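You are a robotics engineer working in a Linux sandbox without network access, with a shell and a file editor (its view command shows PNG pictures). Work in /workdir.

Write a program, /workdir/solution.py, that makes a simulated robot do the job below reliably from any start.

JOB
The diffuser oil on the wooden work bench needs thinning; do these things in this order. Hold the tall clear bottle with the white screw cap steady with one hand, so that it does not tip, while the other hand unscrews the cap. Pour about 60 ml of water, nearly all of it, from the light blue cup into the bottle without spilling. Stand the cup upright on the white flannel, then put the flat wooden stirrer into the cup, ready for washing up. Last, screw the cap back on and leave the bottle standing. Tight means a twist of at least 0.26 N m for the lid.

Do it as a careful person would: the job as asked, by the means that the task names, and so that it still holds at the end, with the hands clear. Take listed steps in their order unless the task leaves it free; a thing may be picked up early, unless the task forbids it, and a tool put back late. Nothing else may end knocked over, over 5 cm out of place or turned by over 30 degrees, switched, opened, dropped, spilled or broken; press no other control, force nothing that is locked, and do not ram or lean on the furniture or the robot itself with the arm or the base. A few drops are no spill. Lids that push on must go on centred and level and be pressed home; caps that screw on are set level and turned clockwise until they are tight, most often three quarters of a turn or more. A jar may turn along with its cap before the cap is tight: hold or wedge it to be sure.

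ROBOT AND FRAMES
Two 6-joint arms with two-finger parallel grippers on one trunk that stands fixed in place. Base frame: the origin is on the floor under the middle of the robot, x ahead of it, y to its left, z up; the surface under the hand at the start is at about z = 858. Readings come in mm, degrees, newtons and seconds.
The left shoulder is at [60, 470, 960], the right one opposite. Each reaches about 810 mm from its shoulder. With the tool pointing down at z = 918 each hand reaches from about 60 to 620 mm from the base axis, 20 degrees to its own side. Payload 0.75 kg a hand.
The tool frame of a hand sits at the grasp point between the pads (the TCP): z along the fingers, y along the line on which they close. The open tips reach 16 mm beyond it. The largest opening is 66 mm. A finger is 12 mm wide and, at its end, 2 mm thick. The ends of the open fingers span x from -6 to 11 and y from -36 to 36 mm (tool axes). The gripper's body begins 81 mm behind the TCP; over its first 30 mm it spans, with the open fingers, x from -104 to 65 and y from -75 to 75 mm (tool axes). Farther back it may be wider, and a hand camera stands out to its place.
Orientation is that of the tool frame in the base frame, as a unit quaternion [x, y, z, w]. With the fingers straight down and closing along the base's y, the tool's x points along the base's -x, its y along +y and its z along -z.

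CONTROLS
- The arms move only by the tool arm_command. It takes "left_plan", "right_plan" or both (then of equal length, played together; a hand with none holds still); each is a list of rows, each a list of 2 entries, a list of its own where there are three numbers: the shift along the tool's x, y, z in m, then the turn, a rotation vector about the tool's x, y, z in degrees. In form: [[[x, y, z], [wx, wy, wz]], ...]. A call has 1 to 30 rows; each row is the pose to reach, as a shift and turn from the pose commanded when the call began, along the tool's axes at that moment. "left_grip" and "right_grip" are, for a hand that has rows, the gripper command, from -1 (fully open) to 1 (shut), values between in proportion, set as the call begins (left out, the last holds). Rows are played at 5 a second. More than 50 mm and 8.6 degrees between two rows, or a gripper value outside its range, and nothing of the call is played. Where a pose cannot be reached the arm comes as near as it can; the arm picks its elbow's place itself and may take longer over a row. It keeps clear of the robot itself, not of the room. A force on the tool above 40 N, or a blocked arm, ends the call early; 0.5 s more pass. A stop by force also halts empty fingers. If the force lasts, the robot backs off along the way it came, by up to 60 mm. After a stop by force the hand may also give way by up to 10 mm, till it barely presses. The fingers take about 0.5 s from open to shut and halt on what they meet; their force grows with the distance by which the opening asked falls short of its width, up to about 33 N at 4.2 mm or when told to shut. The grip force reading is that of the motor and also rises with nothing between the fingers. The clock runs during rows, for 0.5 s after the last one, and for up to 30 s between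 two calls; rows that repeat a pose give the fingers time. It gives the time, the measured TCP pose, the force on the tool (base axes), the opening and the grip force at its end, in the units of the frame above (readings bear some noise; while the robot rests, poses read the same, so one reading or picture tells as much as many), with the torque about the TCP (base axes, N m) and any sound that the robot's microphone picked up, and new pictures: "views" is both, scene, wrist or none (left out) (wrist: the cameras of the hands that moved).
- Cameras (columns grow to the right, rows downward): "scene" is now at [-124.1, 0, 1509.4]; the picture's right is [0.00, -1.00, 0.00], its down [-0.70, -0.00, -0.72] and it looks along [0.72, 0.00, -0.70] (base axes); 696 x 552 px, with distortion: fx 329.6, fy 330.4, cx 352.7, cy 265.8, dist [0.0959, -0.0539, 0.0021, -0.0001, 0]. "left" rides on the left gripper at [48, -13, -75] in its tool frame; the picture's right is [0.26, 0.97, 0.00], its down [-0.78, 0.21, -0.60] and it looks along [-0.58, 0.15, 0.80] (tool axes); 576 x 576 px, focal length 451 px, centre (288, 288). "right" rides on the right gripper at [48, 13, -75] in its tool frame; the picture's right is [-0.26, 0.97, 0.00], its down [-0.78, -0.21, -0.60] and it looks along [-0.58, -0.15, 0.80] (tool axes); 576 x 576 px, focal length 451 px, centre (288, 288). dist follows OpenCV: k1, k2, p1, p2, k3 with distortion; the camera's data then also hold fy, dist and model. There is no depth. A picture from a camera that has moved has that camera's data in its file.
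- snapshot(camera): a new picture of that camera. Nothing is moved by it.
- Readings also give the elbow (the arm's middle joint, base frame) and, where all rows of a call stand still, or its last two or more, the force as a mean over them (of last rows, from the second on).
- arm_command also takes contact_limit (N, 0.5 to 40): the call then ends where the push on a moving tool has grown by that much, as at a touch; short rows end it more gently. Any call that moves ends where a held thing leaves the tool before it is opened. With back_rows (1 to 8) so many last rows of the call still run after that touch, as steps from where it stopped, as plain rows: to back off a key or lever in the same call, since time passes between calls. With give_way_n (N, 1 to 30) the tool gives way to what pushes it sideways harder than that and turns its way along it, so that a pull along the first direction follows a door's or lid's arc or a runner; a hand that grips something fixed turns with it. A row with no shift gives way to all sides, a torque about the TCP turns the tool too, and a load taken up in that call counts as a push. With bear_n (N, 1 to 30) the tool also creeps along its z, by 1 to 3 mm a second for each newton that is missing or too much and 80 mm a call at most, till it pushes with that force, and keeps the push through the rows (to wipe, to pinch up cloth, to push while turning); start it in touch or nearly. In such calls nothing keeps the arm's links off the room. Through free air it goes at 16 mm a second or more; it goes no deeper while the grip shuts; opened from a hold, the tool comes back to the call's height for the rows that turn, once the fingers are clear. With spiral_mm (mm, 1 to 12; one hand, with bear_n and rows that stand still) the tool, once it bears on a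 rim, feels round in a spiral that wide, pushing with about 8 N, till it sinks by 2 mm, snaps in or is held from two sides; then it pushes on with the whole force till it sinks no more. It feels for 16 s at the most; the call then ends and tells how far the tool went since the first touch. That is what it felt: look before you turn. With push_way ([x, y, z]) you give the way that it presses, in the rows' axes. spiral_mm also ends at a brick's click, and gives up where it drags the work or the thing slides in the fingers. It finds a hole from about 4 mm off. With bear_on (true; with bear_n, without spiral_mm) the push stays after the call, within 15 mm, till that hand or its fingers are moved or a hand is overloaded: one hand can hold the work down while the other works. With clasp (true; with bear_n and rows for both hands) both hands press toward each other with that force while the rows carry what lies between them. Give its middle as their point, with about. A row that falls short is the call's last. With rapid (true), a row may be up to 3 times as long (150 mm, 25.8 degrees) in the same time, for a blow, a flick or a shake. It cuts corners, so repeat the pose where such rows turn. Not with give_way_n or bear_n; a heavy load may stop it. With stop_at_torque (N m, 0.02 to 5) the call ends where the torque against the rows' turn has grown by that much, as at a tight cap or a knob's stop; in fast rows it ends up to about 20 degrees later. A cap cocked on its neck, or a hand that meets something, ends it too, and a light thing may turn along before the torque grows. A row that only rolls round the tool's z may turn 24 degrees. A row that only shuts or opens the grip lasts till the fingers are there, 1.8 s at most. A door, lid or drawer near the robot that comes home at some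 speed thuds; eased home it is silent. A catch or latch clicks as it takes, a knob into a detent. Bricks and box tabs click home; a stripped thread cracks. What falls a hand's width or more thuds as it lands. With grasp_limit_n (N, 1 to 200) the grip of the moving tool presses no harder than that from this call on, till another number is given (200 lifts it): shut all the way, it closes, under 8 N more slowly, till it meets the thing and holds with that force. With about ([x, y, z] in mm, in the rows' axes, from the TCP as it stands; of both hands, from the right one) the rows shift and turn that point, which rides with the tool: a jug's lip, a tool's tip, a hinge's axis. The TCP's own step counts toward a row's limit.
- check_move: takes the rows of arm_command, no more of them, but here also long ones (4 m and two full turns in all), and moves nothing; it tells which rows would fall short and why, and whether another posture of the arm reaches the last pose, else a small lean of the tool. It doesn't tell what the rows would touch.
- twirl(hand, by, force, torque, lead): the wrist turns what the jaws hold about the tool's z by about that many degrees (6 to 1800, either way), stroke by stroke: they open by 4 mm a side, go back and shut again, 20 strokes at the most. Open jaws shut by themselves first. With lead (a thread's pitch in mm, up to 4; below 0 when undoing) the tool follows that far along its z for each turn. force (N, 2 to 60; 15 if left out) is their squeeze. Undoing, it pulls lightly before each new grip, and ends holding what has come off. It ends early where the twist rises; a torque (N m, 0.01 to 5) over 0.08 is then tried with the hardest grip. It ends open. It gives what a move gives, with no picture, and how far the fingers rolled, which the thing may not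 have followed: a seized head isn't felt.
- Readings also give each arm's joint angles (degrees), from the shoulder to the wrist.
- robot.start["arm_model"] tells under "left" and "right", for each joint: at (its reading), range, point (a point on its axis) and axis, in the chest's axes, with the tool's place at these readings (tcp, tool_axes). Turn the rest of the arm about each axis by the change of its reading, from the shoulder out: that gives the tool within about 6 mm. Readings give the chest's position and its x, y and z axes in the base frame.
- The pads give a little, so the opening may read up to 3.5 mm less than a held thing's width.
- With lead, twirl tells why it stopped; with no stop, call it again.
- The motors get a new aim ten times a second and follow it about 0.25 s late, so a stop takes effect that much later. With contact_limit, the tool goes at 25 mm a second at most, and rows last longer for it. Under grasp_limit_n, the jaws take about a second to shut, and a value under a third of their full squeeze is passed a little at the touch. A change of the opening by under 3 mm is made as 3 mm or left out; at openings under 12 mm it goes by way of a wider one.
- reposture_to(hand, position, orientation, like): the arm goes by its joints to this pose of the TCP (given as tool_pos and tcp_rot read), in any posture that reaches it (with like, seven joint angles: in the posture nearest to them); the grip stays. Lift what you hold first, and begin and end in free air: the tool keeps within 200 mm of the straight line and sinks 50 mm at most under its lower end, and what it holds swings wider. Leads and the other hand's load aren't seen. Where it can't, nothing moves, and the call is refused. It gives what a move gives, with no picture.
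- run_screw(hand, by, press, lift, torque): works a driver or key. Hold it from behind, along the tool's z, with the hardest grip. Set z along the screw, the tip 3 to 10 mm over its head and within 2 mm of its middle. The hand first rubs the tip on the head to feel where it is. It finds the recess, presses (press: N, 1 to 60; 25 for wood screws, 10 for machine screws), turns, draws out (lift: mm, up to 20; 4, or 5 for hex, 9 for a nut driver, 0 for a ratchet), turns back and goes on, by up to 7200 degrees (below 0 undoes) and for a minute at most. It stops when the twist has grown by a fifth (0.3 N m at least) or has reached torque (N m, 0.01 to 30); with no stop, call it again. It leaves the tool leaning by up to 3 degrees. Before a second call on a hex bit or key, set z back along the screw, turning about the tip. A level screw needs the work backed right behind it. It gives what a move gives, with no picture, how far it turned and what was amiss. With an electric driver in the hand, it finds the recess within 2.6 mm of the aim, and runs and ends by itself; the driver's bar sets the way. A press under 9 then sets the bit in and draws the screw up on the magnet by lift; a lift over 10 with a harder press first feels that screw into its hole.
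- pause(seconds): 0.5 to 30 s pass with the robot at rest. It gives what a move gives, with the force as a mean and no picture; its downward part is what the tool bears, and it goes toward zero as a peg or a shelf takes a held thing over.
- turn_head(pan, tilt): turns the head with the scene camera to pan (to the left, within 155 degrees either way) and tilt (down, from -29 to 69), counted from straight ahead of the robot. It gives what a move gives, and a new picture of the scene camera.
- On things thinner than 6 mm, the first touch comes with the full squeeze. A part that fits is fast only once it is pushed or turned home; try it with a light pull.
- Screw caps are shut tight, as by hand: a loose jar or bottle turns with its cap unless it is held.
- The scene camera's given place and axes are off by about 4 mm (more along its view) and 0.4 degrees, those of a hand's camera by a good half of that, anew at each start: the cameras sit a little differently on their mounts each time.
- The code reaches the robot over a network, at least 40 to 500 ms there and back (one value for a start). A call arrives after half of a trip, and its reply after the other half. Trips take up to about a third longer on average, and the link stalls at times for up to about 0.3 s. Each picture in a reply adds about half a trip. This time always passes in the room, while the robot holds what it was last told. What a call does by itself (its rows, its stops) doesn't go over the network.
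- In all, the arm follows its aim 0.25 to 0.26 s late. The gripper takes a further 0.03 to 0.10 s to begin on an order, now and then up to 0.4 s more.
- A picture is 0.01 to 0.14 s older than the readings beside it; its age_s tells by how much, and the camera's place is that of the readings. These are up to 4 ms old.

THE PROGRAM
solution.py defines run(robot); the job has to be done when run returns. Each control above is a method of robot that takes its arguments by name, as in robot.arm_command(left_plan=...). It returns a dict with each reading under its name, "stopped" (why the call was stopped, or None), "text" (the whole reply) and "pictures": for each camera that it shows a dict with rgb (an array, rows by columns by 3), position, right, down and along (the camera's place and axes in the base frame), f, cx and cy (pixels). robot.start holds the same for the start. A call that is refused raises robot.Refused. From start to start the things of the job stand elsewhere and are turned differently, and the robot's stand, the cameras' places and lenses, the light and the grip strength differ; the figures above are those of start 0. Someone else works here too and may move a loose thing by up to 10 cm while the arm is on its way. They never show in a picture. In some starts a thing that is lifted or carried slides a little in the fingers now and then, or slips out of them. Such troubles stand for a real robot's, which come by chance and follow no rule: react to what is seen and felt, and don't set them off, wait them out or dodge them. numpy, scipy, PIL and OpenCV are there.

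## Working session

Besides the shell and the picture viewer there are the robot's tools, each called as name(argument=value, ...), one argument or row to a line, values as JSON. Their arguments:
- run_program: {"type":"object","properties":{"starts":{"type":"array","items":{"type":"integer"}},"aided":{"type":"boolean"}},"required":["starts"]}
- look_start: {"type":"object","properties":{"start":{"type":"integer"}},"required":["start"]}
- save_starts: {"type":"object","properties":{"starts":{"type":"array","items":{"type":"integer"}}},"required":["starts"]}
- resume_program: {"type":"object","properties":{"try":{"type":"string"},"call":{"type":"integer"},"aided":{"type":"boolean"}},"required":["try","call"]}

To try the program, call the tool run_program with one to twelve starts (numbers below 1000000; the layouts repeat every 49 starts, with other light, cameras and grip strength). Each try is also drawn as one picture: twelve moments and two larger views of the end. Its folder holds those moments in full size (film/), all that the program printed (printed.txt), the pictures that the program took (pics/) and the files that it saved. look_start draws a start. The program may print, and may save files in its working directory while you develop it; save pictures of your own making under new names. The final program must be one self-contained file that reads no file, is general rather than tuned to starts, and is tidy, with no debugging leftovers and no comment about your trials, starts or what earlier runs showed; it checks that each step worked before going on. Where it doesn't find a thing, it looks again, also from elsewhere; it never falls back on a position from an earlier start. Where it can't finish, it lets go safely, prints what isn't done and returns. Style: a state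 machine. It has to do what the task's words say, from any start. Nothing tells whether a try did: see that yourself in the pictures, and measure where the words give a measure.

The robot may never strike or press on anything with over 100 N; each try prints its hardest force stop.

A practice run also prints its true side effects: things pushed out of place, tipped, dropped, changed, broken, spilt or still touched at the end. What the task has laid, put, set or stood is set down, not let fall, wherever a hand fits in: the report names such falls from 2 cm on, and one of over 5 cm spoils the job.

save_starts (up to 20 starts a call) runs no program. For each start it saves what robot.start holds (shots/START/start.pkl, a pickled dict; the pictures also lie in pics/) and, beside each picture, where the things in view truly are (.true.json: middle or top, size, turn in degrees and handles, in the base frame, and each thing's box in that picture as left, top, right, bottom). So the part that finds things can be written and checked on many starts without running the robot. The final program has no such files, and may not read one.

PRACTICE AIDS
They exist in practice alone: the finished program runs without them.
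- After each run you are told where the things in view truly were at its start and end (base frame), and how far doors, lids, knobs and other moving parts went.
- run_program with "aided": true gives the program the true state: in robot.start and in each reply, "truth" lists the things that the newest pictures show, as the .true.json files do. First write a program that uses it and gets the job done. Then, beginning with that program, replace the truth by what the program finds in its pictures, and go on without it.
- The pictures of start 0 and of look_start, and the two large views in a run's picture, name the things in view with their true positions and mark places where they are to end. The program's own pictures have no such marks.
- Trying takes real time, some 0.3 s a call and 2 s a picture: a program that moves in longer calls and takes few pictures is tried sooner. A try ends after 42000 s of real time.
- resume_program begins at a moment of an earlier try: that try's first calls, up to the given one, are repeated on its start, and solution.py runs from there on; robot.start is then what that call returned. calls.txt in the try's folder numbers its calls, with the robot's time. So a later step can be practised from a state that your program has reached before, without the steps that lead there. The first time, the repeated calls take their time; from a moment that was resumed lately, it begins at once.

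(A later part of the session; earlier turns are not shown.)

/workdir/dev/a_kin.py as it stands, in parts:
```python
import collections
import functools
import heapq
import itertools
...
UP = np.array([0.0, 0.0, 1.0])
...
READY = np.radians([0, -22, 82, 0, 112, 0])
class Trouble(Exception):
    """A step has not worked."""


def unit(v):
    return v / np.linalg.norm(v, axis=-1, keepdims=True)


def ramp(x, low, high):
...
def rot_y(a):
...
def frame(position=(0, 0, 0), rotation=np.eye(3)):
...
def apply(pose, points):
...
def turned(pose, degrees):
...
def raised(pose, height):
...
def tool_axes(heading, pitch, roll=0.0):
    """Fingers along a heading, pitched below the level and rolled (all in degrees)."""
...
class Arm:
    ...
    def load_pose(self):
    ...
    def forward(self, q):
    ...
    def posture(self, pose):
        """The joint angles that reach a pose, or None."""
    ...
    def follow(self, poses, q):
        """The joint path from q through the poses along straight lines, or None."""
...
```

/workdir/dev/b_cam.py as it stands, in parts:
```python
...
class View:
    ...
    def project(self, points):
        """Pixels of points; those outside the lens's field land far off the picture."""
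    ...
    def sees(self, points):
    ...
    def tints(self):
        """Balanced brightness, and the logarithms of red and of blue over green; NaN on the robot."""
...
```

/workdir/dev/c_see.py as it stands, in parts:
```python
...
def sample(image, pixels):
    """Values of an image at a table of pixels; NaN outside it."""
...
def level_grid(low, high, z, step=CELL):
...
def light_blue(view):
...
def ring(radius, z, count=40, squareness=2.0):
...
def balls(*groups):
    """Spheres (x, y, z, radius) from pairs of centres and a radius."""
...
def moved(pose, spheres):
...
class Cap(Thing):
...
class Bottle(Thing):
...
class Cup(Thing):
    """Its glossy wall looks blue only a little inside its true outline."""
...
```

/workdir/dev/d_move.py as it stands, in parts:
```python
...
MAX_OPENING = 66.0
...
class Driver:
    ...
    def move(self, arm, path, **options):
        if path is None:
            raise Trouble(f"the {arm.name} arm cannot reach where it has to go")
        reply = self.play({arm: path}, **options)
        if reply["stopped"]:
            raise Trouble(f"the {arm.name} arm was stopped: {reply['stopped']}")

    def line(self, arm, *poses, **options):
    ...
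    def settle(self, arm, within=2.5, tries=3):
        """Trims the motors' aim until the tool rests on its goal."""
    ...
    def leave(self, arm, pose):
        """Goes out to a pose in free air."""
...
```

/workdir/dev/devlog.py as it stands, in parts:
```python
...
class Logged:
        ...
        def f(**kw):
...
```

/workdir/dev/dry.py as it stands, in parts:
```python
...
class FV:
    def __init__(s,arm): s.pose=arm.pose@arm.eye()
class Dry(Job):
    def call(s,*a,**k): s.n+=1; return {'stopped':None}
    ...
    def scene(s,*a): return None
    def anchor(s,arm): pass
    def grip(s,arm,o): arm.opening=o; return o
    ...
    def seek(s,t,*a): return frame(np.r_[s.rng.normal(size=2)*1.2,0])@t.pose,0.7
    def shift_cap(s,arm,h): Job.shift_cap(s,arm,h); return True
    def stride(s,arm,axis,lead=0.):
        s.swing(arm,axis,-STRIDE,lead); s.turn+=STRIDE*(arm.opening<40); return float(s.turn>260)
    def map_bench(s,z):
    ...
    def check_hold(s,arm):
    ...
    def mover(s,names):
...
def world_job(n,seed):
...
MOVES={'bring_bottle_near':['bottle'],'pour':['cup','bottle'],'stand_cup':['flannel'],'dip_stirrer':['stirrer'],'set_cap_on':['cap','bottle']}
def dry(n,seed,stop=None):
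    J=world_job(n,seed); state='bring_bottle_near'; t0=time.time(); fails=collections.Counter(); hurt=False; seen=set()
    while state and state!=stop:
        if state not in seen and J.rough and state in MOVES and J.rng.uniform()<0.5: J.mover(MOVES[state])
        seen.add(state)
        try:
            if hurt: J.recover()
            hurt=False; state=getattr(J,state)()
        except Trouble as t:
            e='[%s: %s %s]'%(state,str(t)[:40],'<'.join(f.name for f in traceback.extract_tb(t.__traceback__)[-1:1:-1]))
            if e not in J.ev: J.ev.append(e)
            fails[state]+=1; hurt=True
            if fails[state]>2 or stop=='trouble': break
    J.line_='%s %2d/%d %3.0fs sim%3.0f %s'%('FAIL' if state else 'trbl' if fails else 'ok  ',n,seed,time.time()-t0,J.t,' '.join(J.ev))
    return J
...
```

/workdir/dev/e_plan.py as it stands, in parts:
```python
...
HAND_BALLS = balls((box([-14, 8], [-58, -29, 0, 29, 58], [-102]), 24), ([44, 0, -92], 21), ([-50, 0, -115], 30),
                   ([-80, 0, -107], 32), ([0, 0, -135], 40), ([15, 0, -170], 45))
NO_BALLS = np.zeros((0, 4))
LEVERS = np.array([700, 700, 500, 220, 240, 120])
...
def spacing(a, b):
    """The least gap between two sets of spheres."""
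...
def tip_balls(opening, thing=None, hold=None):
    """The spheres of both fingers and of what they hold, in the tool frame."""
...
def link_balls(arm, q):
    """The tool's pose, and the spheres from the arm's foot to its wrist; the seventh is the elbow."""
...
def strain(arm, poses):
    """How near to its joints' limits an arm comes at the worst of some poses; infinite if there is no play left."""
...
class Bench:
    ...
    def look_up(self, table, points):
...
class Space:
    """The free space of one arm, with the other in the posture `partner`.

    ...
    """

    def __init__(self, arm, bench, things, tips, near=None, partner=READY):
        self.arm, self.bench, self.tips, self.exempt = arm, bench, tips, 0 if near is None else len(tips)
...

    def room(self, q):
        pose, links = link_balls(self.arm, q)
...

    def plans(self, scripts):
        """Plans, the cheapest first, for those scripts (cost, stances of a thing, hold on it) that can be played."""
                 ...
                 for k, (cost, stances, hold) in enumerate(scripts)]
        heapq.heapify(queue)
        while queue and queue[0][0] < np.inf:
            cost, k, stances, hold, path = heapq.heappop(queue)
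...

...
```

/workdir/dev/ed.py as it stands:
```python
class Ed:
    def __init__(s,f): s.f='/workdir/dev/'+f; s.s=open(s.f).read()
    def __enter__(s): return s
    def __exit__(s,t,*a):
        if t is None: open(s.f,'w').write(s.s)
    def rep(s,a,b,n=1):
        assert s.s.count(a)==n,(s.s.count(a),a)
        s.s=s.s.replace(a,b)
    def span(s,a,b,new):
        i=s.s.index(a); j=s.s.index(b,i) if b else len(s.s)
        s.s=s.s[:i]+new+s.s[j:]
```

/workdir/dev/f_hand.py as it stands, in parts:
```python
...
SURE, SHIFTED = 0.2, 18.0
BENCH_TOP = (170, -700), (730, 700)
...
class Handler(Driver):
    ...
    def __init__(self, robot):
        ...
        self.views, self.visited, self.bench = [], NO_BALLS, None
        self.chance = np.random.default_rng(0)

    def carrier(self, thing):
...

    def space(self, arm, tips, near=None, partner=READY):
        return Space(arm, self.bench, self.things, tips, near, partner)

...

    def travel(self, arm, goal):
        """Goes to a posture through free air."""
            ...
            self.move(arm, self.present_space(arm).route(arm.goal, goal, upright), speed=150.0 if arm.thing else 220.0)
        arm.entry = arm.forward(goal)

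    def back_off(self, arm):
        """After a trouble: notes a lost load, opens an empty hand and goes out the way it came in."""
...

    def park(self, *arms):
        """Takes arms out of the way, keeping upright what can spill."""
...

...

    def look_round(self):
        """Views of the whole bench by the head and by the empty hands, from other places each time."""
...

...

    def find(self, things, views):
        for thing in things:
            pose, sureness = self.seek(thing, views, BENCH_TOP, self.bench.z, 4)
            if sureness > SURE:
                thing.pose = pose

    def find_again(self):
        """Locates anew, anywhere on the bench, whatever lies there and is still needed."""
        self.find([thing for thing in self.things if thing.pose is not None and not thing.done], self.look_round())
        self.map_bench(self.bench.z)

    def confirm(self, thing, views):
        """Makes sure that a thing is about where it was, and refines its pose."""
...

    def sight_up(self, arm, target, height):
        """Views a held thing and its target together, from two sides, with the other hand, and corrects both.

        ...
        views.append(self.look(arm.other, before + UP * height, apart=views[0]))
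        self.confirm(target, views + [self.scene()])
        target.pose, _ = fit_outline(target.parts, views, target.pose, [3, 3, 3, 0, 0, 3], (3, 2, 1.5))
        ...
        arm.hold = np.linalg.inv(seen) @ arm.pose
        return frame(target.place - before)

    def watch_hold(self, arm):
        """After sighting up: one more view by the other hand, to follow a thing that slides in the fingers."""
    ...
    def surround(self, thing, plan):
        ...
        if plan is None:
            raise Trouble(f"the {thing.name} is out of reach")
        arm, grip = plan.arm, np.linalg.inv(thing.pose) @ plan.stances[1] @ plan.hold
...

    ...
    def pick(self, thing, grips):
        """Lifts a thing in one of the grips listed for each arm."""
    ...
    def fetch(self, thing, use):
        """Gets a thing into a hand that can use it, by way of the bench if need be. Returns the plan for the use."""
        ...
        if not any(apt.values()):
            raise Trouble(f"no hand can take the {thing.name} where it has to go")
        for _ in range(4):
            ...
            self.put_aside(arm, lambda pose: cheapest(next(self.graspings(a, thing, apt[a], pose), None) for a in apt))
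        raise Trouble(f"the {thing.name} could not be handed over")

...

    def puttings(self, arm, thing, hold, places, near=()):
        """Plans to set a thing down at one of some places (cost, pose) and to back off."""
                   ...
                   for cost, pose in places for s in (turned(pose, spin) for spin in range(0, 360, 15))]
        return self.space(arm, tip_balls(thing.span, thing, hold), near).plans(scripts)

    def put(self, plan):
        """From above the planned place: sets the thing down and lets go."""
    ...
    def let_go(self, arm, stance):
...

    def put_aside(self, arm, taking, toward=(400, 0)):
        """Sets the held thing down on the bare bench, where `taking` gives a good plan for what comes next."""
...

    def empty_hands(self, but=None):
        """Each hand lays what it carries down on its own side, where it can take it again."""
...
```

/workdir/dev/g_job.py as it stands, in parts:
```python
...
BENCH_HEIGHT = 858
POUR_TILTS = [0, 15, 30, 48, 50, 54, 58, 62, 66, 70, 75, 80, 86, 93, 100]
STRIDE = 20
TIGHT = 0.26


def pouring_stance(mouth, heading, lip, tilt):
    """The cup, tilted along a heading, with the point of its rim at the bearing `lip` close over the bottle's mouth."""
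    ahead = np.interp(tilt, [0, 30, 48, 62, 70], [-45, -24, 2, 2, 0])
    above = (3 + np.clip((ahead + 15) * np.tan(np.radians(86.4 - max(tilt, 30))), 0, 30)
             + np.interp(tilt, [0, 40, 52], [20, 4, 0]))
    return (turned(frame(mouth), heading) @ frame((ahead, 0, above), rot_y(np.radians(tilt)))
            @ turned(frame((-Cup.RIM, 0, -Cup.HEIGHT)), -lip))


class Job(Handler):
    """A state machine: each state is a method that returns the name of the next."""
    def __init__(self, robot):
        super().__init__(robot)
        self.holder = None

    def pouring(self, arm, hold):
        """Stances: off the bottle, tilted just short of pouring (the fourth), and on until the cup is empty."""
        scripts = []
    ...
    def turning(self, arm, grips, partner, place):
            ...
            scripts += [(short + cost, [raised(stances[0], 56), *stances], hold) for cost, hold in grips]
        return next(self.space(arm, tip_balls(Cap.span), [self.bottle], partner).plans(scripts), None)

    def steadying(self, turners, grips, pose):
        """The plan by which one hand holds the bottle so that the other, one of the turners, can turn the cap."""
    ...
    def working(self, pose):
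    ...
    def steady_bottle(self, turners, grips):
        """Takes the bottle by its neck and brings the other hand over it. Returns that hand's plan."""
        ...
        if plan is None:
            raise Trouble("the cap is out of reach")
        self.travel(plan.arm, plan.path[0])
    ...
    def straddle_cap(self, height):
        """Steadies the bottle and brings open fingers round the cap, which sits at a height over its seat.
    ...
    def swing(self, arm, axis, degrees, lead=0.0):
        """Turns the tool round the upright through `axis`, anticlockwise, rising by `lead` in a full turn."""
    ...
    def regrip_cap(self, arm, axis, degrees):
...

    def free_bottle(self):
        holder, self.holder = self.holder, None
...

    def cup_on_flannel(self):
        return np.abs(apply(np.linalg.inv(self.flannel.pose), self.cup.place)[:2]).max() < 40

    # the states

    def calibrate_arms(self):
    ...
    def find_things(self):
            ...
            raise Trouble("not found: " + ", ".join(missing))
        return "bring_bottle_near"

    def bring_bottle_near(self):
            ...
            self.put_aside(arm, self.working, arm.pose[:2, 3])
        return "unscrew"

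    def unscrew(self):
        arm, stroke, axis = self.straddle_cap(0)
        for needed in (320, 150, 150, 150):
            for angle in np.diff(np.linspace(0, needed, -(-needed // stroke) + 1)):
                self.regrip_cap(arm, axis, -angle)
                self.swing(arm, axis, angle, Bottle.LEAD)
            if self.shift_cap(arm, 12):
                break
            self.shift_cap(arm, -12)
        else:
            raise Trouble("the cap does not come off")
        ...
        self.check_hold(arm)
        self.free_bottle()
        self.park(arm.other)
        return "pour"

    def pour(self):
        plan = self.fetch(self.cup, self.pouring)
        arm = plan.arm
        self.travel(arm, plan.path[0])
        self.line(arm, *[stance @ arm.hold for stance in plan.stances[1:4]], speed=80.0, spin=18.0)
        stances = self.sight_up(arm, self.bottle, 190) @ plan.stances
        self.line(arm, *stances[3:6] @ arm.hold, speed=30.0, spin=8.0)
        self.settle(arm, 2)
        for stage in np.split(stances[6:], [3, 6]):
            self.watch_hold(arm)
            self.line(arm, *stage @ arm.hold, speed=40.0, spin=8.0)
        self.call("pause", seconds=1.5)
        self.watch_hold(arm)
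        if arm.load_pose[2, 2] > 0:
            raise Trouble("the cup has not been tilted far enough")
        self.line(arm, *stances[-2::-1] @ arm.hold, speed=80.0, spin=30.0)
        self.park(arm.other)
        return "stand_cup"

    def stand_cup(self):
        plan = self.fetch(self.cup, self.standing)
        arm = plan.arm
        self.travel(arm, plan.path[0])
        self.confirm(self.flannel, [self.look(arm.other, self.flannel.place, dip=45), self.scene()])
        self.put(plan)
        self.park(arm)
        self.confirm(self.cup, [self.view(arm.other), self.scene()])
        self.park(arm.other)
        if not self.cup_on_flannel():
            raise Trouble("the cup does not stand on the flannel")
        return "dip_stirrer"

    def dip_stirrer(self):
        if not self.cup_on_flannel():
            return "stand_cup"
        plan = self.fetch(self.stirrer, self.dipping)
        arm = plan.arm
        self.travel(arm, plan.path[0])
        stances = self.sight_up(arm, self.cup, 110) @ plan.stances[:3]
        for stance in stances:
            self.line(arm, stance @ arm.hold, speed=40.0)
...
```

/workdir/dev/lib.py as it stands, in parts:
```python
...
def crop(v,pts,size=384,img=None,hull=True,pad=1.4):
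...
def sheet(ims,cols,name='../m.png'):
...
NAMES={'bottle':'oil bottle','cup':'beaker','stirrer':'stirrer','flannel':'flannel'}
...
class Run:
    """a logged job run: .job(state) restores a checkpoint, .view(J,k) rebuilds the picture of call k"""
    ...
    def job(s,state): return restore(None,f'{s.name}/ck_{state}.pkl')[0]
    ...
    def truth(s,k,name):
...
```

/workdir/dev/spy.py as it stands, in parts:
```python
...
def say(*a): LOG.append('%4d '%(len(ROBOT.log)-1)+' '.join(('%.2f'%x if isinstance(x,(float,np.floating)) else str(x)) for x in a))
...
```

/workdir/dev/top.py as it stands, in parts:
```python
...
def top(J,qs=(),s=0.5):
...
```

```bash
cd /workdir/dev && mkdir -p /workdir/bak && cp [a-z]_*.py /workdir/bak/ && python3 - <<'E'
from ed import Ed
with Ed('a_kin.py') as e:
    e.rep('import collections\n','import collections\nimport contextlib\n')
    e.rep('''    """A step has not worked."""
''','''    """A step has not worked."""


class Cramped(Trouble):
    """There is no room for a step with the things standing as they do."""
''')
with Ed('e_plan.py') as e:
    e.rep("with the other in the posture `partner`.","with the other in any of the postures `beside`.")
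    e.span("    def __init__(self, arm, bench, things, tips","    def room(self",'''    def __init__(self, arm, bench, things, tips, near, beside):
        self.arm, self.bench, self.tips, self.exempt = arm, bench, tips, 0 if near is None else len(tips)
        lying = [thing for thing in things if thing.pose is not None]
        self.far = np.concatenate([NO_BALLS] + [t.spheres for t in lying if t not in (near or ())])
        self.near = np.concatenate([NO_BALLS] + [t.spheres for t in lying if t in (near or ())])
        for pose, links in (link_balls(arm.other, q) for q in beside):
            self.far = np.r_[self.far, links, moved(pose, HAND_BALLS)]
            self.near = np.r_[self.near, moved(pose, tip_balls(MAX_OPENING, arm.other.thing, arm.other.hold))]

''')
    e.span("    def plans(self, scripts):","        heapq.heapify",'''    def plans(self, scripts, toward=None):
        """Plans, the cheapest first, for those scripts (cost, stances of a thing, hold on it) that can be played.

        Those that begin near the posture `toward` are preferred.
        """
        queue = []
        for k, (cost, stances, hold) in enumerate(scripts):
            cost += strain(self.arm, (s @ hold for s in stances))
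            if cost < np.inf:
                way = 0 if toward is None else np.linalg.norm((self.arm.posture(stances[0] @ hold) - toward) * LEVERS)
                queue.append((cost + way / 300, k, stances, hold, None))
''')
    e.rep("while queue and queue[0][0] < np.inf:","while queue:")
with Ed('d_move.py') as e:
    e.rep('raise Trouble(f"the {arm.name} arm cannot','raise Cramped(f"the {arm.name} arm cannot')
with Ed('f_hand.py') as e:
    e.rep("        self.chance = np.random.default_rng(0)\n","        self.chance, self.latest = np.random.default_rng(0), self.arms[\"left\"]\n")
    e.span("    def space(self","    def travel(",'''    def space(self, arm, tips, near=None, beside=(READY,)):
        return Space(arm, self.bench, self.things, tips, near, beside)

    def present_space(self, arm, beside=()):
        return self.space(arm, tip_balls(arm.opening, arm.thing, arm.hold), beside=[arm.other.goal, *beside])

''')
    e.rep("        arm.entry = arm.forward(goal)\n","        arm.entry, self.latest = arm.forward(goal), arm\n")
    e.span("    def park(self","    def look_round(",'''    def park(self):
        """Takes the arms out of the way, the one that came last first, and keeps upright what can spill."""
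        for arm in (self.latest, self.latest.other):
            goal = READY
            if arm.thing and arm.thing.spills:
                scripts = [(z / 100 - y / 50, [turned(frame((380, arm.side * y, self.bench.z + z)), spin)], arm.hold)
                           for y, z, spin in itertools.product((260, 430), (40, 140), range(0, 360, 20))]
                plan = next(self.present_space(arm).plans(scripts, arm.goal), None)
                goal = plan.path[0] if plan else arm.goal
            self.travel(arm, goal)

    # looking

    def look(self, arm, point, toward=None, apart=None, dip=36, beside=()):
        """A view of a point by an empty hand, from near the posture `toward` and another side than the view `apart`.

        The hand stays clear of the path `beside`, which the other arm has before it.
        """
        space, eye, scripts = self.present_space(arm, beside[::-4]), np.linalg.inv(arm.eye()), []
        screens = np.r_[space.far, space.near]
        screens = screens[np.linalg.norm(screens[:, :2] - point[:2], axis=1) > 45]
        for distance, heading, pitch in itertools.product((260, 340, 450, 600), range(-140, 141, 14), (24, 38, 52, 66)):
            way = tool_axes(heading, pitch)[:, 2]
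            sight = balls((np.linspace(point - way * 50, point - way * distance, 20), 0))
            cost = distance / 70 + 8 * ramp(spacing(sight, screens), 35, 0) + ((pitch - dip) / 20) ** 2
            if apart:
                cost += 8 * ramp(np.degrees(np.arccos(way @ apart.pose[:3, 2] * 0.9999)), 55, 0)
            scripts += [(cost, [frame(point - way * distance, tool_axes(heading, pitch, r))], eye) for r in (-90, 90)]
        self.enter(space.plans(scripts, arm.goal if toward is None else toward))
        return self.view(arm)

''')
    e.rep("    def back_off(self",'''    def enter(self, plans):
        """Goes to where the first plan begins to which there is a way. Returns that plan, or None."""
        for plan in itertools.islice(plans, 5):
            with contextlib.suppress(Cramped):
                self.travel(plan.arm, plan.path[0])
                return plan
        return None

    def back_off(self''')
    e.span("    def sight_up(self","        self.confirm(target",'''    def sight_up(self, plan, target, height):
        """Views a held thing and its target together, from two sides, with the other hand, and corrects both.

        Returns the plan's stances, shifted along with the target.
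        """
        arm, before = plan.arm, target.place
        views = [self.look(arm.other, before + UP * height, beside=plan.path)]
        views.append(self.look(arm.other, before + UP * height, apart=views[0], beside=plan.path))
''')
    e.rep("return frame(target.place - before)\n","return frame(target.place - before) @ plan.stances\n")
    e.rep('raise Trouble(f"the {thing.name} is out of reach")','raise Cramped(f"the {thing.name} is out of reach")')
    e.rep('raise Trouble(f"no hand can','raise Cramped(f"no hand can')
    e.rep('raise Trouble(f"the {thing.name} could not be handed','raise Cramped(f"the {thing.name} could not be handed')
    e.rep("places, near=()):","places, near=(), toward=None):")
    e.rep("thing, hold), near).plans(scripts)","thing, hold), near).plans(scripts, toward)")
    e.span("    def put_aside(self","    def empty_hands",'''    def put_aside(self, arm, taking, toward=(400, 0), shunned=()):
        """Sets the held thing down on the bare bench, where `taking` gives a good plan for what comes next."""
        thing = arm.thing
        others = np.concatenate([t.spheres for t in self.things if t.pose is not None])
        spots = level_grid((260, -390), (600, 450), self.bench.z, 30).reshape(-1, 3)
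        gaps = (cdist(spots[:, :2], others[:, :2]) - others[:, 3]).min(1)
        costs = (5 * ramp(gaps, 150, 40) + np.linalg.norm(spots[:, :2] - toward, axis=1) / 120
                 + sum(10 * ramp(np.linalg.norm(spots - place, axis=1), 130, 40) for place in shunned))
        free = (gaps > 45) & (self.bench.look_up(self.bench.bare, spots) > 50)
        options = []
        for k in sorted(np.flatnonzero(free), key=costs.__getitem__):
            plans = self.puttings(arm, thing, arm.hold, [(costs[k], frame(spots[k]))], toward=arm.goal)
            for plan in itertools.islice(plans, 12 if thing.flat else 1):
                if self.bench.look_up(self.bench.bare, apply(plan.stances[1], thing.body[:, :3])).min() > 8:
                    sequel = taking(plan.stances[1])
                    options += [plan._replace(cost=plan.cost + sequel.cost)] if sequel else []
            if len(options) > 15:
                break
        plan = self.enter(sorted(options, key=lambda plan: plan.cost))
        if plan is None:
            raise Cramped(f"there is no place to put the {thing.name} down")
        self.put(plan)
        self.park()

''')
with Ed('g_job.py') as e:
    e.rep("POUR_TILTS = [0, 15, 30, 48, 50, 54, 58, 62, 66, 70, 75, 80, 86, 93, 100]","POUR_TILTS = [0, 15, 30, 48, 50, 54, 58, 62, 66, 70, 75, 78, 81.5]")
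    e.rep("TIGHT = 0.26\n",'''TIGHT = 0.26
TRIES = 6
STEPS = {
    "calibrate_arms": "calibrating the arms",
    "find_things": "finding the things",
    "unscrew": "unscrewing the cap",
    "pour": "pouring the water",
    "stand_cup": "standing the cup on the flannel",
    "dip_stirrer": "putting the stirrer into the cup",
    "set_cap_on": "setting the cap on the bottle",
    "tighten": "screwing the cap tight",
}
''')
    e.rep("        self.holder = None\n\n    def pouring","""        self.step = self.holder = None
        self.cramped, self.bad_places, self.screwed = False, [], 0

    def run(self):
        state, troubles = "calibrate_arms", collections.Counter()
        while state:
            self.step = state if state in STEPS else self.step
            try:
                state = getattr(self, state)()
            except (Trouble, ValueError, IndexError, cv2.error) as trouble:
                print(f"Trouble in {STEPS[self.step]}: {trouble}")
                troubles[self.step] += 1
                self.cramped = isinstance(trouble, Cramped)
                state = "recover" if troubles[self.step] < TRIES else "give_up"

    # plans

    def pouring""")
    e.rep("until the cup is empty.","until a sip is left in the cup.")
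    e.rep("[self.bottle], partner).plans","[self.bottle], [partner]).plans")
    e.rep('raise Trouble("the cap is out of reach")','raise Cramped("the cap is out of reach")')
    e.rep("    def free_bottle(self):",'''    def hook_cap(self, arm, mouth):
        """Rests the tilted cap on the mouth, draws its low edge snug round the neck and rights it on the way down.

        Tells whether it went on.
        """
        for way in (-1, 1):
            poses = np.array([mouth @ frame((way * off, 0, z), rot_y(np.radians(way * tilt))) @ arm.hold
                              for off, z, tilt in HOOK])
            if arm.follow(poses, arm.goal):
                break
        self.line(arm, *poses[:2], speed=20.0, spin=15.0)
        rest = arm.load_pose[2, 3]
        self.line(arm, *raised(poses[2:], rest - mouth[2, 3]), speed=12.0, spin=12.0)
        if arm.load_pose[2, 3] < rest - 11:
            return True
        self.line(arm, raised(arm.pose, 12), speed=30.0)
        return False

    def free_bottle(self):''')
    e.rep("STRIDE = 20\n","HOOK = [(7, 14, 16), (7, -7, 16), (7, -3, 16), (-8, -6, 16), (-4, -12, 0), (0, -22, 0)]\nSTRIDE = 20\n")
    e.span('        return "bring_bottle_near"',"        arm, stroke, axis = self.straddle_cap(0)",'''        return "unscrew"

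    def unscrew(self):
        if self.bottle.shut:
            plan = self.working(self.bottle.pose)
            if not self.bad_places and (plan is None or plan.cost > 6):
                return "make_room"
            self.take_cap_off()
        return "set_cap_on" if self.stirrer.done else "pour"

    def take_cap_off(self):
''')
    e.rep('''        self.free_bottle()
        self.park(arm.other)
        return "pour"
''','''        self.free_bottle()
        self.travel(arm.other, READY)
''')
    i=e.s.index("    def take_cap_off"); j=e.s.index("    def pour(self)"); t=e.s[i:j]; e.s=e.s[:i]+e.s[j:]
    e.rep("    def hook_cap(",t+"    def hook_cap(")
    e.rep("    def cup_on_flannel(self):","    # checks\n\n    def cup_on_flannel(self):")
    e.rep("    # the states\n",'''    def inspect_cup(self):
        """Locates the standing cup, and tells whether there is wood to be seen in its mouth."""
        arm = self.arms["left" if self.cup.place[1] > 0 else "right"]
        views = [self.look(arm, self.cup.place + UP * 50, dip=55), self.scene()]
        self.confirm(self.cup, views)
        self.park()
        mouth = apply(self.cup.pose, [ring(radius, Cup.HEIGHT) for radius in np.sqrt(np.arange(20, 800, 40))])
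        return any(np.mean(sample(light_blue(view), view.project(mouth)) < 0.25) > 0.06 for view in views)

    # the states
''')
    e.span("    def pour(self):",None,'''    def pour(self):
        plan = self.fetch(self.cup, self.pouring)
        arm = plan.arm
        self.travel(arm, plan.path[0])
        self.line(arm, *[stance @ arm.hold for stance in plan.stances[1:4]], speed=80.0, spin=18.0)
        stances = self.sight_up(plan, self.bottle, 190)
        self.line(arm, *stances[3:6] @ arm.hold, speed=30.0, spin=8.0)
        self.settle(arm, 2)
        for stage in np.split(stances[6:], [3, 5]):
            self.watch_hold(arm)
            self.line(arm, *stage @ arm.hold, speed=40.0, spin=8.0)
        self.call("pause", seconds=3.0)
        self.watch_hold(arm)
        if np.degrees(np.arccos(arm.load_pose[2, 2])) < POUR_TILTS[-1] - 4:
            raise Trouble("the cup has not been tilted far enough")
        self.line(arm, *stances[-2::-1] @ arm.hold, speed=80.0, spin=30.0)
        self.travel(arm.other, READY)
        return "stand_cup"

    def stand_cup(self):
        if self.carrier(self.cup) or not self.cup_on_flannel():
            plan = self.fetch(self.cup, self.standing)
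            self.travel(plan.arm, plan.path[0])
            view = self.look(plan.arm.other, self.flannel.place, dip=45, beside=plan.path)
            self.confirm(self.flannel, [view, self.scene()])
            self.put(plan)
            self.park()
        self.inspect_cup()
        if not self.cup_on_flannel():
            raise Trouble("the cup does not stand on the flannel")
        return "dip_stirrer"

    def dip_stirrer(self):
        if not self.cup_on_flannel():
            return "stand_cup"
        if not self.stirrer.done:
            plan = self.fetch(self.stirrer, self.dipping)
            self.travel(plan.arm, plan.path[0])
            stances = self.sight_up(plan, self.cup, 110)
            for stance in stances[:3]:
                self.line(plan.arm, stance @ plan.arm.hold, speed=40.0)
            self.stirrer.done = True
            self.let_go(plan.arm, stances[2])
            self.park()
        if not self.inspect_cup():
            self.stirrer.pose = frame([*self.cup.place[:2], self.bench.z])
            self.stirrer.done = not self.find([self.stirrer], self.look_round())
            raise Trouble("the stirrer is not to be seen in the cup")
        return "set_cap_on"

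    def set_cap_on(self):
        if not self.bottle.shut:
            arm = self.fetch(self.cap, lambda arm, hold: self.steadying([arm], [(0, hold)], self.bottle.pose)).arm.other
            plan = self.steady_bottle([arm], [(0, arm.hold)])
            self.check_hold(arm)
            mouth = frame(self.bottle.place + UP * Bottle.MOUTH, plan.stances[0][:3, :3])
            if not any(self.hook_cap(arm, mouth @ frame((0, aside, 0))) for aside in (0, 4, -4, 7, -7)):
                raise Trouble("the cap does not go onto the neck")
            arm.thing, self.bottle.shut, self.screwed = None, True, 0
            self.grip(arm, Cap.span)
            self.leave(arm, raised(arm.forward(arm.goal), 50))
        return "tighten"

    def tighten(self):
        """Turns the cap in strides until, grip after grip, it takes the tight twist more than open fingers do."""
        arm, stroke, axis = self.straddle_cap(Bottle.LEAD)
        idle = {angle: self.stride(arm, axis) for angle in range(STRIDE, stroke + 1, STRIDE)}
        angle, firm = stroke, 0
        while firm < 4 and self.screwed < 800:
            if angle == stroke or firm:
                self.regrip_cap(arm, axis, angle)
                angle = 0
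            angle, self.screwed = angle + STRIDE, self.screwed + STRIDE
            twist = self.stride(arm, axis, Bottle.LEAD * (not firm)) - idle[angle]
            firm = firm + 1 if twist > TIGHT else max(firm - 1, 0)
        self.grip(arm, Cap.span)
        self.swing(arm, axis, angle)
        self.leave(arm, raised(arm.forward(arm.goal), 56))
        self.free_bottle()
        self.park()
        if firm < 4 or self.screwed < 220:
            self.step = "unscrew"
            raise Trouble("the cap has not run down its thread and has to come off again")
        return None

    def recover(self):
        self.back_out()
        for arm in self.arms.values():
            self.anchor(arm)
        if self.bench:
            self.park()
            self.find_again()
        return "make_room" if self.cramped or self.carrier(self.bottle) else self.step

    def make_room(self):
        """Stands the bottle where both hands can work on it, away from wherever it was in the way or out of reach."""
        self.empty_hands(but=self.bottle)
        arm = self.carrier(self.bottle)
        if not arm:
            place = self.bottle.place
            arm = self.pick(self.bottle, dict.fromkeys(self.arms.values(), Bottle.grips))
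            self.bad_places.append(place)
        self.put_aside(arm, self.working, shunned=self.bad_places)
        return self.step

    def give_up(self):
        steps = list(STEPS.values())
        print("Not done: " + ", ".join(steps[steps.index(STEPS[self.step]):]))
        for action in (self.back_out, self.empty_hands, self.park):
            with contextlib.suppress(Exception):
                action()
        return None


def run(robot):
    Job(robot).run()
''')
    e.rep("    # checks\n",'''    def back_out(self):
        """Both hands leave their work, the one that holds the bottle last."""
        for arm in sorted(self.arms.values(), key=lambda arm: arm is self.holder):
            self.back_off(arm)
        self.holder = None

    # checks
''')
with Ed('dry.py') as e:
    e.span("MOVES=","    J.line_=",'''MOVES={'unscrew':['bottle'],'pour':['cup','bottle'],'stand_cup':['flannel'],'dip_stirrer':['stirrer'],'set_cap_on':['cap','bottle']}
def dry(n,seed,stop=None):
    J=world_job(n,seed); state='unscrew'; t0=time.time(); fails=collections.Counter(); seen=set()
    while state and state!=stop:
        if state not in seen and J.rough and state in MOVES and J.rng.uniform()<0.5: J.mover(MOVES[state])
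        seen.add(state); J.step=state if state in STEPS else J.step
        try: state=getattr(J,state)()
        except Trouble as t:
            e='[%s: %s %s]'%(state,str(t)[:24],'<'.join(f.name for f in traceback.extract_tb(t.__traceback__)[-1:1:-1]))
            J.ev.append(e if e not in J.ev else '[*]')
            fails[J.step]+=1; state='recover'; J.cramped=isinstance(t,Cramped)
            if fails[J.step]>=TRIES or stop==sum(fails.values()): break
''')
    e.rep("    def stride(","    def hook_cap(s,arm,m): Job.hook_cap(s,arm,raised(m,7)); return True\n    def inspect_cup(s): s.look(s.arms['right'],s.cup.place+UP*50,dip=55); s.park(); return True\n    def stride(")
with Ed('f_hand.py') as e:
    e.span("    def find(self, things","    def find_again",'''    def find(self, things, views):
        """Locates things anywhere on the bench. Returns those that are found."""
        found = []
        for thing in things:
            pose, sureness = self.seek(thing, views, BENCH_TOP, self.bench.z, 4)
            if sureness > SURE:
                thing.pose = pose
                found.append(thing)
        return found

''')
E
(nohup python3 dry.py "range(0,12,2)" > /tmp/dry1.txt 2>&1 &) ; (nohup python3 dry.py "range(1,12,2)" > /tmp/dry2.txt 2>&1 &) ; sleep 570; cat /tmp/dry[12].txt | cut -c1-4 | sort | uniq -c; cat /tmp/dry[12].txt | grep -v "^ok\|^trbl" | cut -c1-400
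```

```text
     20     
     10   Fi
      2 Trac
      2 Type
     12 ok  
Traceback (most recent call last):
  File "/workdir/dev/dry.py", line 66, in <module>
    for n in (eval(sys.argv[2]) if len(sys.argv)>2 else WORLDS): print(dry(n,seed).line_,flush=True)
                                                                       ~~~^^^^^^^^
  File "/workdir/dev/dry.py", line 55, in dry
    try: state=getattr(J,state)()
               ~~~~~~~~~~~~~~~~^^
  File "/workdir/dev/g_job.py", line 342, in recover
    self.find_again()
    ~~~~~~~~~~~~~~~^^
  File "/workdir/dev/f_hand.py", line 119, in find_again
    self.find([thing for thing in self.things if thing.pose is not None and not thing.done], self.look_round())
                                                                                             ~~~~~~~~~~~~~~~^^
  File "/workdir/dev/f_hand.py", line 94, in look_round
    self.park(arm)
    ~~~~~~~~~^^^^^
TypeError: Handler.park() takes 1 positional argument but 2 were given
Traceback (most recent call last):
  File "/workdir/dev/dry.py", line 66, in <module>
    for n in (eval(sys.argv[2]) if len(sys.argv)>2 else WORLDS): print(dry(n,seed).line_,flush=True)
                                                                       ~~~^^^^^^^^
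  File "/workdir/dev/dry.py", line 55, in dry
    try: state=getattr(J,state)()
               ~~~~~~~~~~~~~~~~^^
  File "/workdir/dev/g_job.py", line 342, in recover
    self.find_again()
    ~~~~~~~~~~~~~~~^^
  File "/workdir/dev/f_hand.py", line 119, in find_again
    self.find([thing for thing in self.things if thing.pose is not None and not thing.done], self.look_round())
                                                                                             ~~~~~~~~~~~~~~~^^
  File "/workdir/dev/f_hand.py", line 94, in look_round
    self.park(arm)
    ~~~~~~~~~^^^^^
TypeError: Handler.park() takes 1 positional argument but 2 were given
```

```bash
cd /workdir/dev && sed -i 's/            self.park(arm)$/            self.travel(arm, READY)/' f_hand.py && grep -n "park(" [a-z]_*.py | grep -v "park()" ; (nohup python3 dry.py "range(0,12)" > /tmp/dry1.txt 2>&1 &)
cat > t.py <<'E'
from lib import *
ims=[]
for run in ['028_start6','028_start8','028_start2']:
    R=Run(run); J=R.job('set_cap_on'); L=[l.split() for l in open(f'/workdir/runs/{run}/say.txt')]
    k0=[int(l[0]) for l in L if l[1:3]==['==','dip_stirrer']][0]-4; k1=[int(l[0]) for l in L if l[1:3]==['==','set_cap_on']][0]-8
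    mouth = apply(J.cup.pose, [ring(radius, Cup.HEIGHT) for radius in np.sqrt(np.arange(20, 800, 40))]); o={0:'',1:''}
    for k in range(k0,len(R.log)):
        if len(R.log[k][2]['pictures'])==1:
            v=R.view(J,k)
            if v.sees(mouth).all():
                s=sample(light_blue(v),v.project(mouth)); w=sample(v.tints[1]-v.tints[2],v.project(mouth)); o[k>k1]+=' %d%s:%d/%d'%(k,'h' if v.on_hand else 's',100*np.mean(s<.25),100*np.mean(w>0.1))
                if k0<k<k0+5 or k1+2<k<k1+8: ims.append(crop(v,mouth[-1],220,pad=2.2))
    print(run,'before',o[0],'\n   after',o[1])
sheet(ims,6)
E
python3 t.py
```

```text
f_hand.py:56:    def park(self):
028_start6 before  118h:0/0 119s:0/0 123s:0/0 136h:0/0 138h:0/0 143h:0/0 147s:0/0 148s:0/0 151s:0/0 166h:0/0 169h:0/0 170s:0/0 171h:0/0 
   after  177h:12/12 179h:23/23 180s:21/20 184s:22/20 199s:21/20 204s:25/24
028_start8 before  131h:11/8 132s:0/0 136s:0/0 139h:0/0 141h:0/0 147h:0/0 150h:0/0 152h:0/0 153s:3/2 154h:0/0 
   after  160h:34/33 163h:5/4 164s:10/9 167h:17/17 168s:10/9 171h:0/0 173h:0/0 177h:0/0 180h:0/0 183s:0/0 188h:16/16 189s:10/9 191h:24/21 193h:58/57 212h:25/25 214h:19/18 216s:11/11 217s:8/8 220h:19/19 223s:0/0 227h:16/16 228s:9/9 230h:23/21 232h:50/49 255h:16/16 257s:12/11 258s:7/7 261h:19/18 264s:0/0 268h:17/17 269s:10/9 271h:22/20 273h:48/46
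028_start2 before  150h:0/0 151s:0/0 155s:0/0 179s:0/0 194h:0/0 196h:0/0 197s:0/0 198h:0/0 
   after  204h:31/31 207h:4/4 208s:17/16 213s:16/15 228s:2/1 238h:13/12 242s:19/19 243s:14/13 249s:0/0 259h:14/13 261h:6/6 263s:19/18 264s:15/14 270s:0/0 274s:0/0
```

View /workdir/m.png

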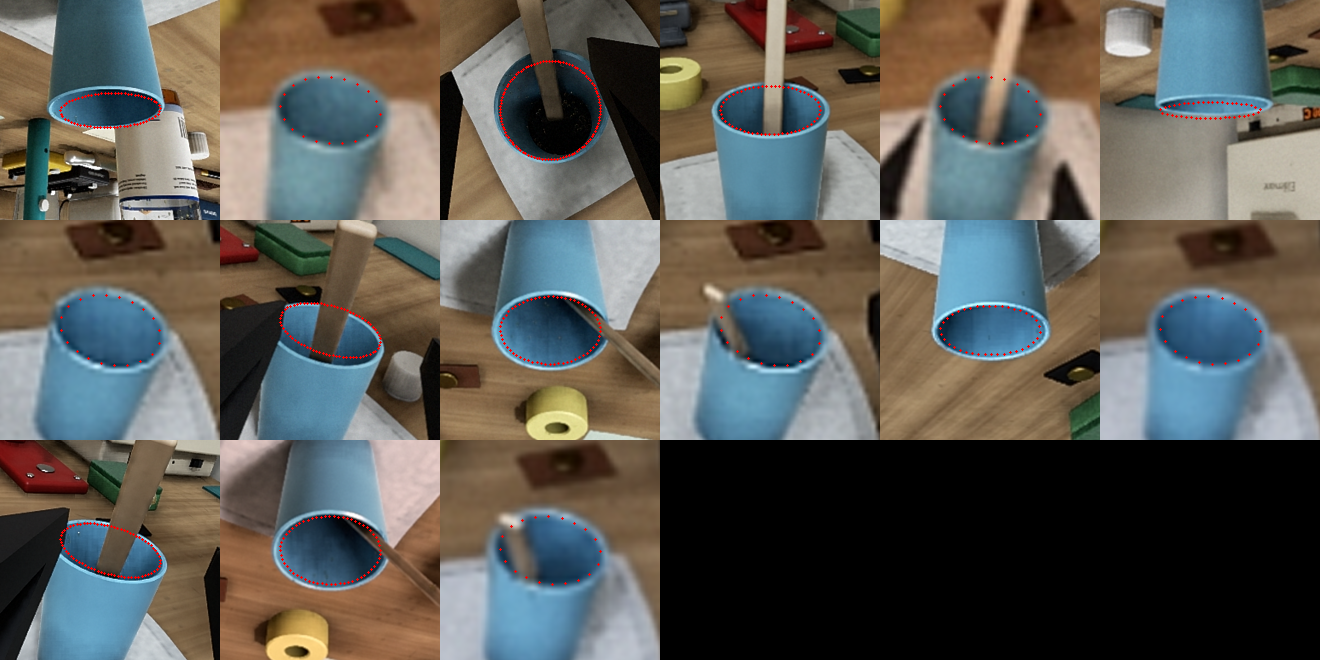

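```bash
cd /workdir/dev && python3 - <<'E'
from ed import Ed
with Ed('g_job.py') as e:
    e.rep('''        views = [self.look(arm, self.cup.place + UP * 50, dip=55), self.scene()]
        self.confirm(self.cup, views)
        self.park()
''','''        views = [self.look(arm, self.cup.place + UP * 50, dip=55)]
        self.park()
        views.append(self.scene())
        self.confirm(self.cup, views)
''')
    e.rep("< 0.25) > 0.06","< 0.25) > 0.035")
E
cat > t13.py <<'E'
from lib import *
import re
N=dict(NAMES,cap='lid')
for run in sys.argv[1:]:
    R=Run(run); J=R.job('unscrew'); J.map_bench(J.bench.z); print('--',run)
    T={t.name:t for t in J.things}
    for l in open(f'/workdir/runs/{run}/say.txt'):
        w=l.split()
        if w[1:3]==['==','pour']: J.bottle.shut=False
        if w[1]=='locate' and int(w[0])>24 and prev[1]=='confirm':
            k=int(w[0]); t=T[w[2]]; a=[np.array(x.split(),float) for x in re.findall(r'\[(.*?)\]',l)]; tr_=R.truth(k,N[t.name])
            t.pose=turned(frame(a[0]-a[1]),tr_.get('yaw',0)) if t.name!='flannel' else frame(a[0]-a[1],t.pose[:3,:3])
            views=[R.view(J,j) for j in range(k-3,k+1) if len(R.log[j][2]['pictures'])==1]
            p,s=J.seek(t,views,(t.place-220,t.place+220),t.place[2],1.5)
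            print(k,t.name[:3],'%.2f'%s,(p[:2,3]-tr_['centre'][:2]).round().astype(int),'mv%d'%np.hypot(*(t.place[:2]-tr_['centre'][:2])),end=' | ')
        prev=w
    print()
E
python3 t13.py 028_start4 028_start2 028_start6 028_start8 028_start17; grep -h -A3 "locate stirrer" ../runs/028_*/say.txt ../runs/027*/say.txt | grep fit_near | sed 's/  */ /g'; cat /tmp/dry1.txt | cut -c1-4 | sort | uniq -c;
```

```text
-- 028_start4
27 bot 0.68 [-2  2] mv3 | 71 cup 0.94 [-2  5] mv5 | 86 bot 0.68 [-3  2] mv0 | 102 fla 0.35 [-2 -1] mv3 | 111 cup 0.79 [-1  1] mv4 | 115 sti 0.68 [-2  2] mv5 | 140 sti 0.59 [-3  3] mv4 | 164 sti 0.52 [-2  2] mv2 | 
-- 028_start2
27 bot 0.69 [ 3 -7] mv5 | 71 cup 0.94 [ 5 -2] mv5 | 86 bot 0.66 [ 3 -6] mv6 | 102 fla 0.41 [ 3 -9] mv4 | 130 cup 0.93 [ 3 -4] mv6 | 142 fla 0.94 [-2  4] mv6 | 151 cup 0.83 [-1 -1] mv4 | 155 sti 0.59 [ 3 -3] mv3 | 179 sti 0.89 [5 0] mv5 | 197 cup 0.78 [ 2 -4] mv1 | 208 cup 0.77 [ 1 -5] mv5 | 213 cap 0.84 [ 5 -3] mv4 | 228 bot 0.64 [ 3 -5] mv18 | 249 bot 0.66 [ 3 -5] mv20 | 270 bot 0.72 [ 3 -5] mv6 | 274 bot 0.85 [ 2 -5] mv5 | 
-- 028_start6
27 bot 0.70 [-1  1] mv2 | 79 cup 0.95 [-2  5] mv4 | 94 bot 0.76 [-1  2] mv4 | 110 fla 0.71 [-4  0] mv3 | 119 cup 0.75 [-2  1] mv2 | 123 sti 0.99 [-2  5] mv3 | 151 sti 0.96 [-1  4] mv3 | 170 cup 0.77 [-4  3] mv2 | 180 cup 0.69 [-2  2] mv3 | 184 cap 0.97 [-2  3] mv2 | 199 bot 0.78 [-2  2] mv2 | 204 bot 0.86 [-2  2] mv2 | 
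-- 028_start8
27 bot 0.70 [ 5 -2] mv5 | 71 cup 0.87 [ 5 -1] mv5 | 86 bot 0.57 [ 3 -4] mv5 | 111 cup 0.85 [ 5 -2] mv6 | 123 fla 0.85 [-2  9] mv4 | 132 cup 0.76 [ 3 -1] mv3 | 136 sti 1.11 [ 6 -3] mv4 | 153 cup 0.71 [ 3 -2] mv2 | 164 cup 0.78 [ 2 -4] mv4 | 168 cap 0.80 [ 2 -2] mv8 | 183 bot 0.61 [ 4 -3] mv5 | 189 bot 0.78 [ 4 -2] mv4 | 223 bot 0.69 [ 3 -1] mv4 | 228 bot 0.81 [ 5 -3] mv3 | 264 bot 0.67 [ 3 -2] mv4 | 269 bot 0.80 [ 4 -3] mv3 | 
-- 028_start17
27 bot 0.76 [-2  0] mv2 | 71 cup 0.87 [-1  3] mv2 | 86 bot 0.63 [-2  1] mv1 | 102 fla 0.52 [-2 -2] mv1 | 111 cup 0.79 [-1  0] mv4 | 
 158 fit_near fit [-0.1 -0.8 0.2 0. -0. 1.1] 0.92 
 160 fit_near fit [-0.9 -0.1 1.4 0. -0. -0.1] 0.77 
 182 fit_near fit [ 1.9 -0.5 -0. 0. -0. -0. ] 0.87 
 184 fit_near fit [-0.5 -0.3 0.9 -0. 0. -0. ] 0.86 
 126 fit_near fit [ 4.4 -0.6 0.1 -0. 0. 1. ] 0.05 
 154 fit_near fit [ 4.3 -1.5 -0.6 -0. -0. -0.3] 0.92 
 156 fit_near fit [-0.2 -0.1 0. 0. 0. 0. ] 0.88 
 139 fit_near fit [ 1.4 -0.7 -1.6 0. -0. -0.6] 0.89 
 141 fit_near fit [ 1.5 0.6 -0.5 0. -0. 0.2] 0.89 
      6 ok  
```

```bash
cd /workdir/dev && sleep 200; cat /tmp/dry1.txt | cut -c1-330
```

```text
ok    0/0  14s sim327 l:bot r:bot l:cup l:sti l:cap r:bot
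ok    1/0   7s sim320 r:bot l:cup r:cup l:sti l:cap r:bot
ok    2/0   5s sim331 r:bot l:cup l:sti l:sti l:cap r:bot
ok    3/0   4s sim356 l:bot l:cup r:cup r:sti r:cap l:bot
ok    4/0   5s sim312 r:bot l:cup l:sti l:cap r:bot
ok    5/0   5s sim308 r:bot l:cup l:sti l:cap r:bot
trbl  6/0  17s sim434 r:bot l:cup r:cup r:sti l:cap r:bot [set_cap_on: the left arm cannot reac move<line<hook_cap<hook_cap<<genexpr>] l:bot l:cap r:bot
ok    7/0   5s sim338 r:bot l:cup r:cup l:sti l:cap r:bot
ok    8/0   6s sim329 l:bot l:cup r:cup l:sti r:cap l:bot
ok    9/0   5s sim301 r:bot l:cup l:sti l:cap r:bot
ok   10/0   5s sim365 r:bot l:cup r:cup l:sti l:sti r:cap l:bot
ok   12/0   4s sim304 r:bot l:cup l:sti l:cap r:bot
trbl 16/0  32s sim573 l:bot r:bot l:cup [stand_cup: there is no place to put put_aside<fetch] l:bot l:cup [*] l:bot l:cup r:cup l:sti [set_cap_on: no hand can take the cap fetch] l:bot l:cap r:bot
ok   17/0   6s sim346 r:bot l:cup l:sti l:sti l:cap r:bot
ok   19/0  14s sim385 r:bot r:bot r:cup l:cup r:cup r:sti l:cap r:bot
ok   29/0   7s sim315 r:bot l:cup l:sti l:cap r:bot
ok   30/0   5s sim307 r:bot l:cup l:sti l:cap r:bot
ok   37/0  16s sim366 l:bot l:bot r:cup r:sti r:cap l:bot
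ok    0/1  13s sim351 l:bot slide r:bot l:cup slide mv-fla mv-sti l:sti l:sti l:cap r:bot
ok    1/1   4s sim293 mv-bot r:bot slide mv-bot l:cup mv-fla l:sti l:cap r:bot
ok    2/1   5s sim374 r:bot mv-cup slide l:cup mv-fla r:cup slide l:sti l:sti slide l:cap r:bot
ok    3/1   5s sim335 mv-bot l:bot l:cup r:cup mv-fla r:sti r:cap l:bot
ok    4/1   5s sim332 r:bot slide mv-bot l:cup mv-fla mv-sti l:sti l:sti l:cap r:bot
ok    5/1   5s sim307 r:bot l:cup mv-fla mv-sti l:sti mv-cap l:cap slide r:bot
trbl  6/1  15s sim436 r:bot mv-cup slide l:cup r:cup r:sti mv-cap l:cap r:bot [set_cap_on: the left arm cannot reac move<line<hook_cap<hook_cap<<genexpr>] l:bot l:cap r:bot
trbl  7/1  14s sim448 r:bot mv-bot slide l:cup mv-fla r:cup mv-sti l:sti [dip_stirrer: there is no place to put put_aside<fetch] l:bot l:sti slide r:sti l:cap r:cap l:bot
ok    8/1   6s sim326 mv-bot l:bot slide mv-cup l:cup mv-fla r:cup slide mv-sti l:sti slide r:cap slide l:bot slide
ok    9/1   5s sim363 r:bot mv-bot l:cup mv-fla r:cup mv-sti l:sti r:sti l:cap r:bot
```

```bash
cd /workdir/dev && cat > t.py <<'E'
from top import *
f=Job.hook_cap
def h(s,arm,mouth):
    print(np.degrees(arm.goal))
    for way in (-1,1):
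        for off,z,tilt in HOOK:
            q=arm.posture(mouth @ frame((way * off, 0, z), rot_y(np.radians(way * tilt))) @ arm.hold); print(way,None if q is None else np.degrees(q).round())
    return f(s,arm,mouth)
Job.hook_cap=h
J=dry(6,0,1); Job.hook_cap=f
ims=[top(J,s=.4)]+[top(dry(16,0,k),s=.4) for k in (1,2,3)]
sheet(ims,2)
E
python3 t.py
```

```text
[39.5 20.5 66.5  0.7 36.1 -0.9]
-1 None
-1 None
-1 None
-1 None
-1 [39. 21. 72.  1. 30. -1.]
-1 [39. 21. 75.  1. 28. -1.]
1 None
1 [40. 35. 41.  0. 63. -1.]
1 [40. 35. 39.  0. 65. -0.]
1 [40. 30. 49.  0. 60. -1.]
1 [39. 20. 74.  1. 29. -1.]
1 [39. 21. 75.  1. 28. -1.]
```

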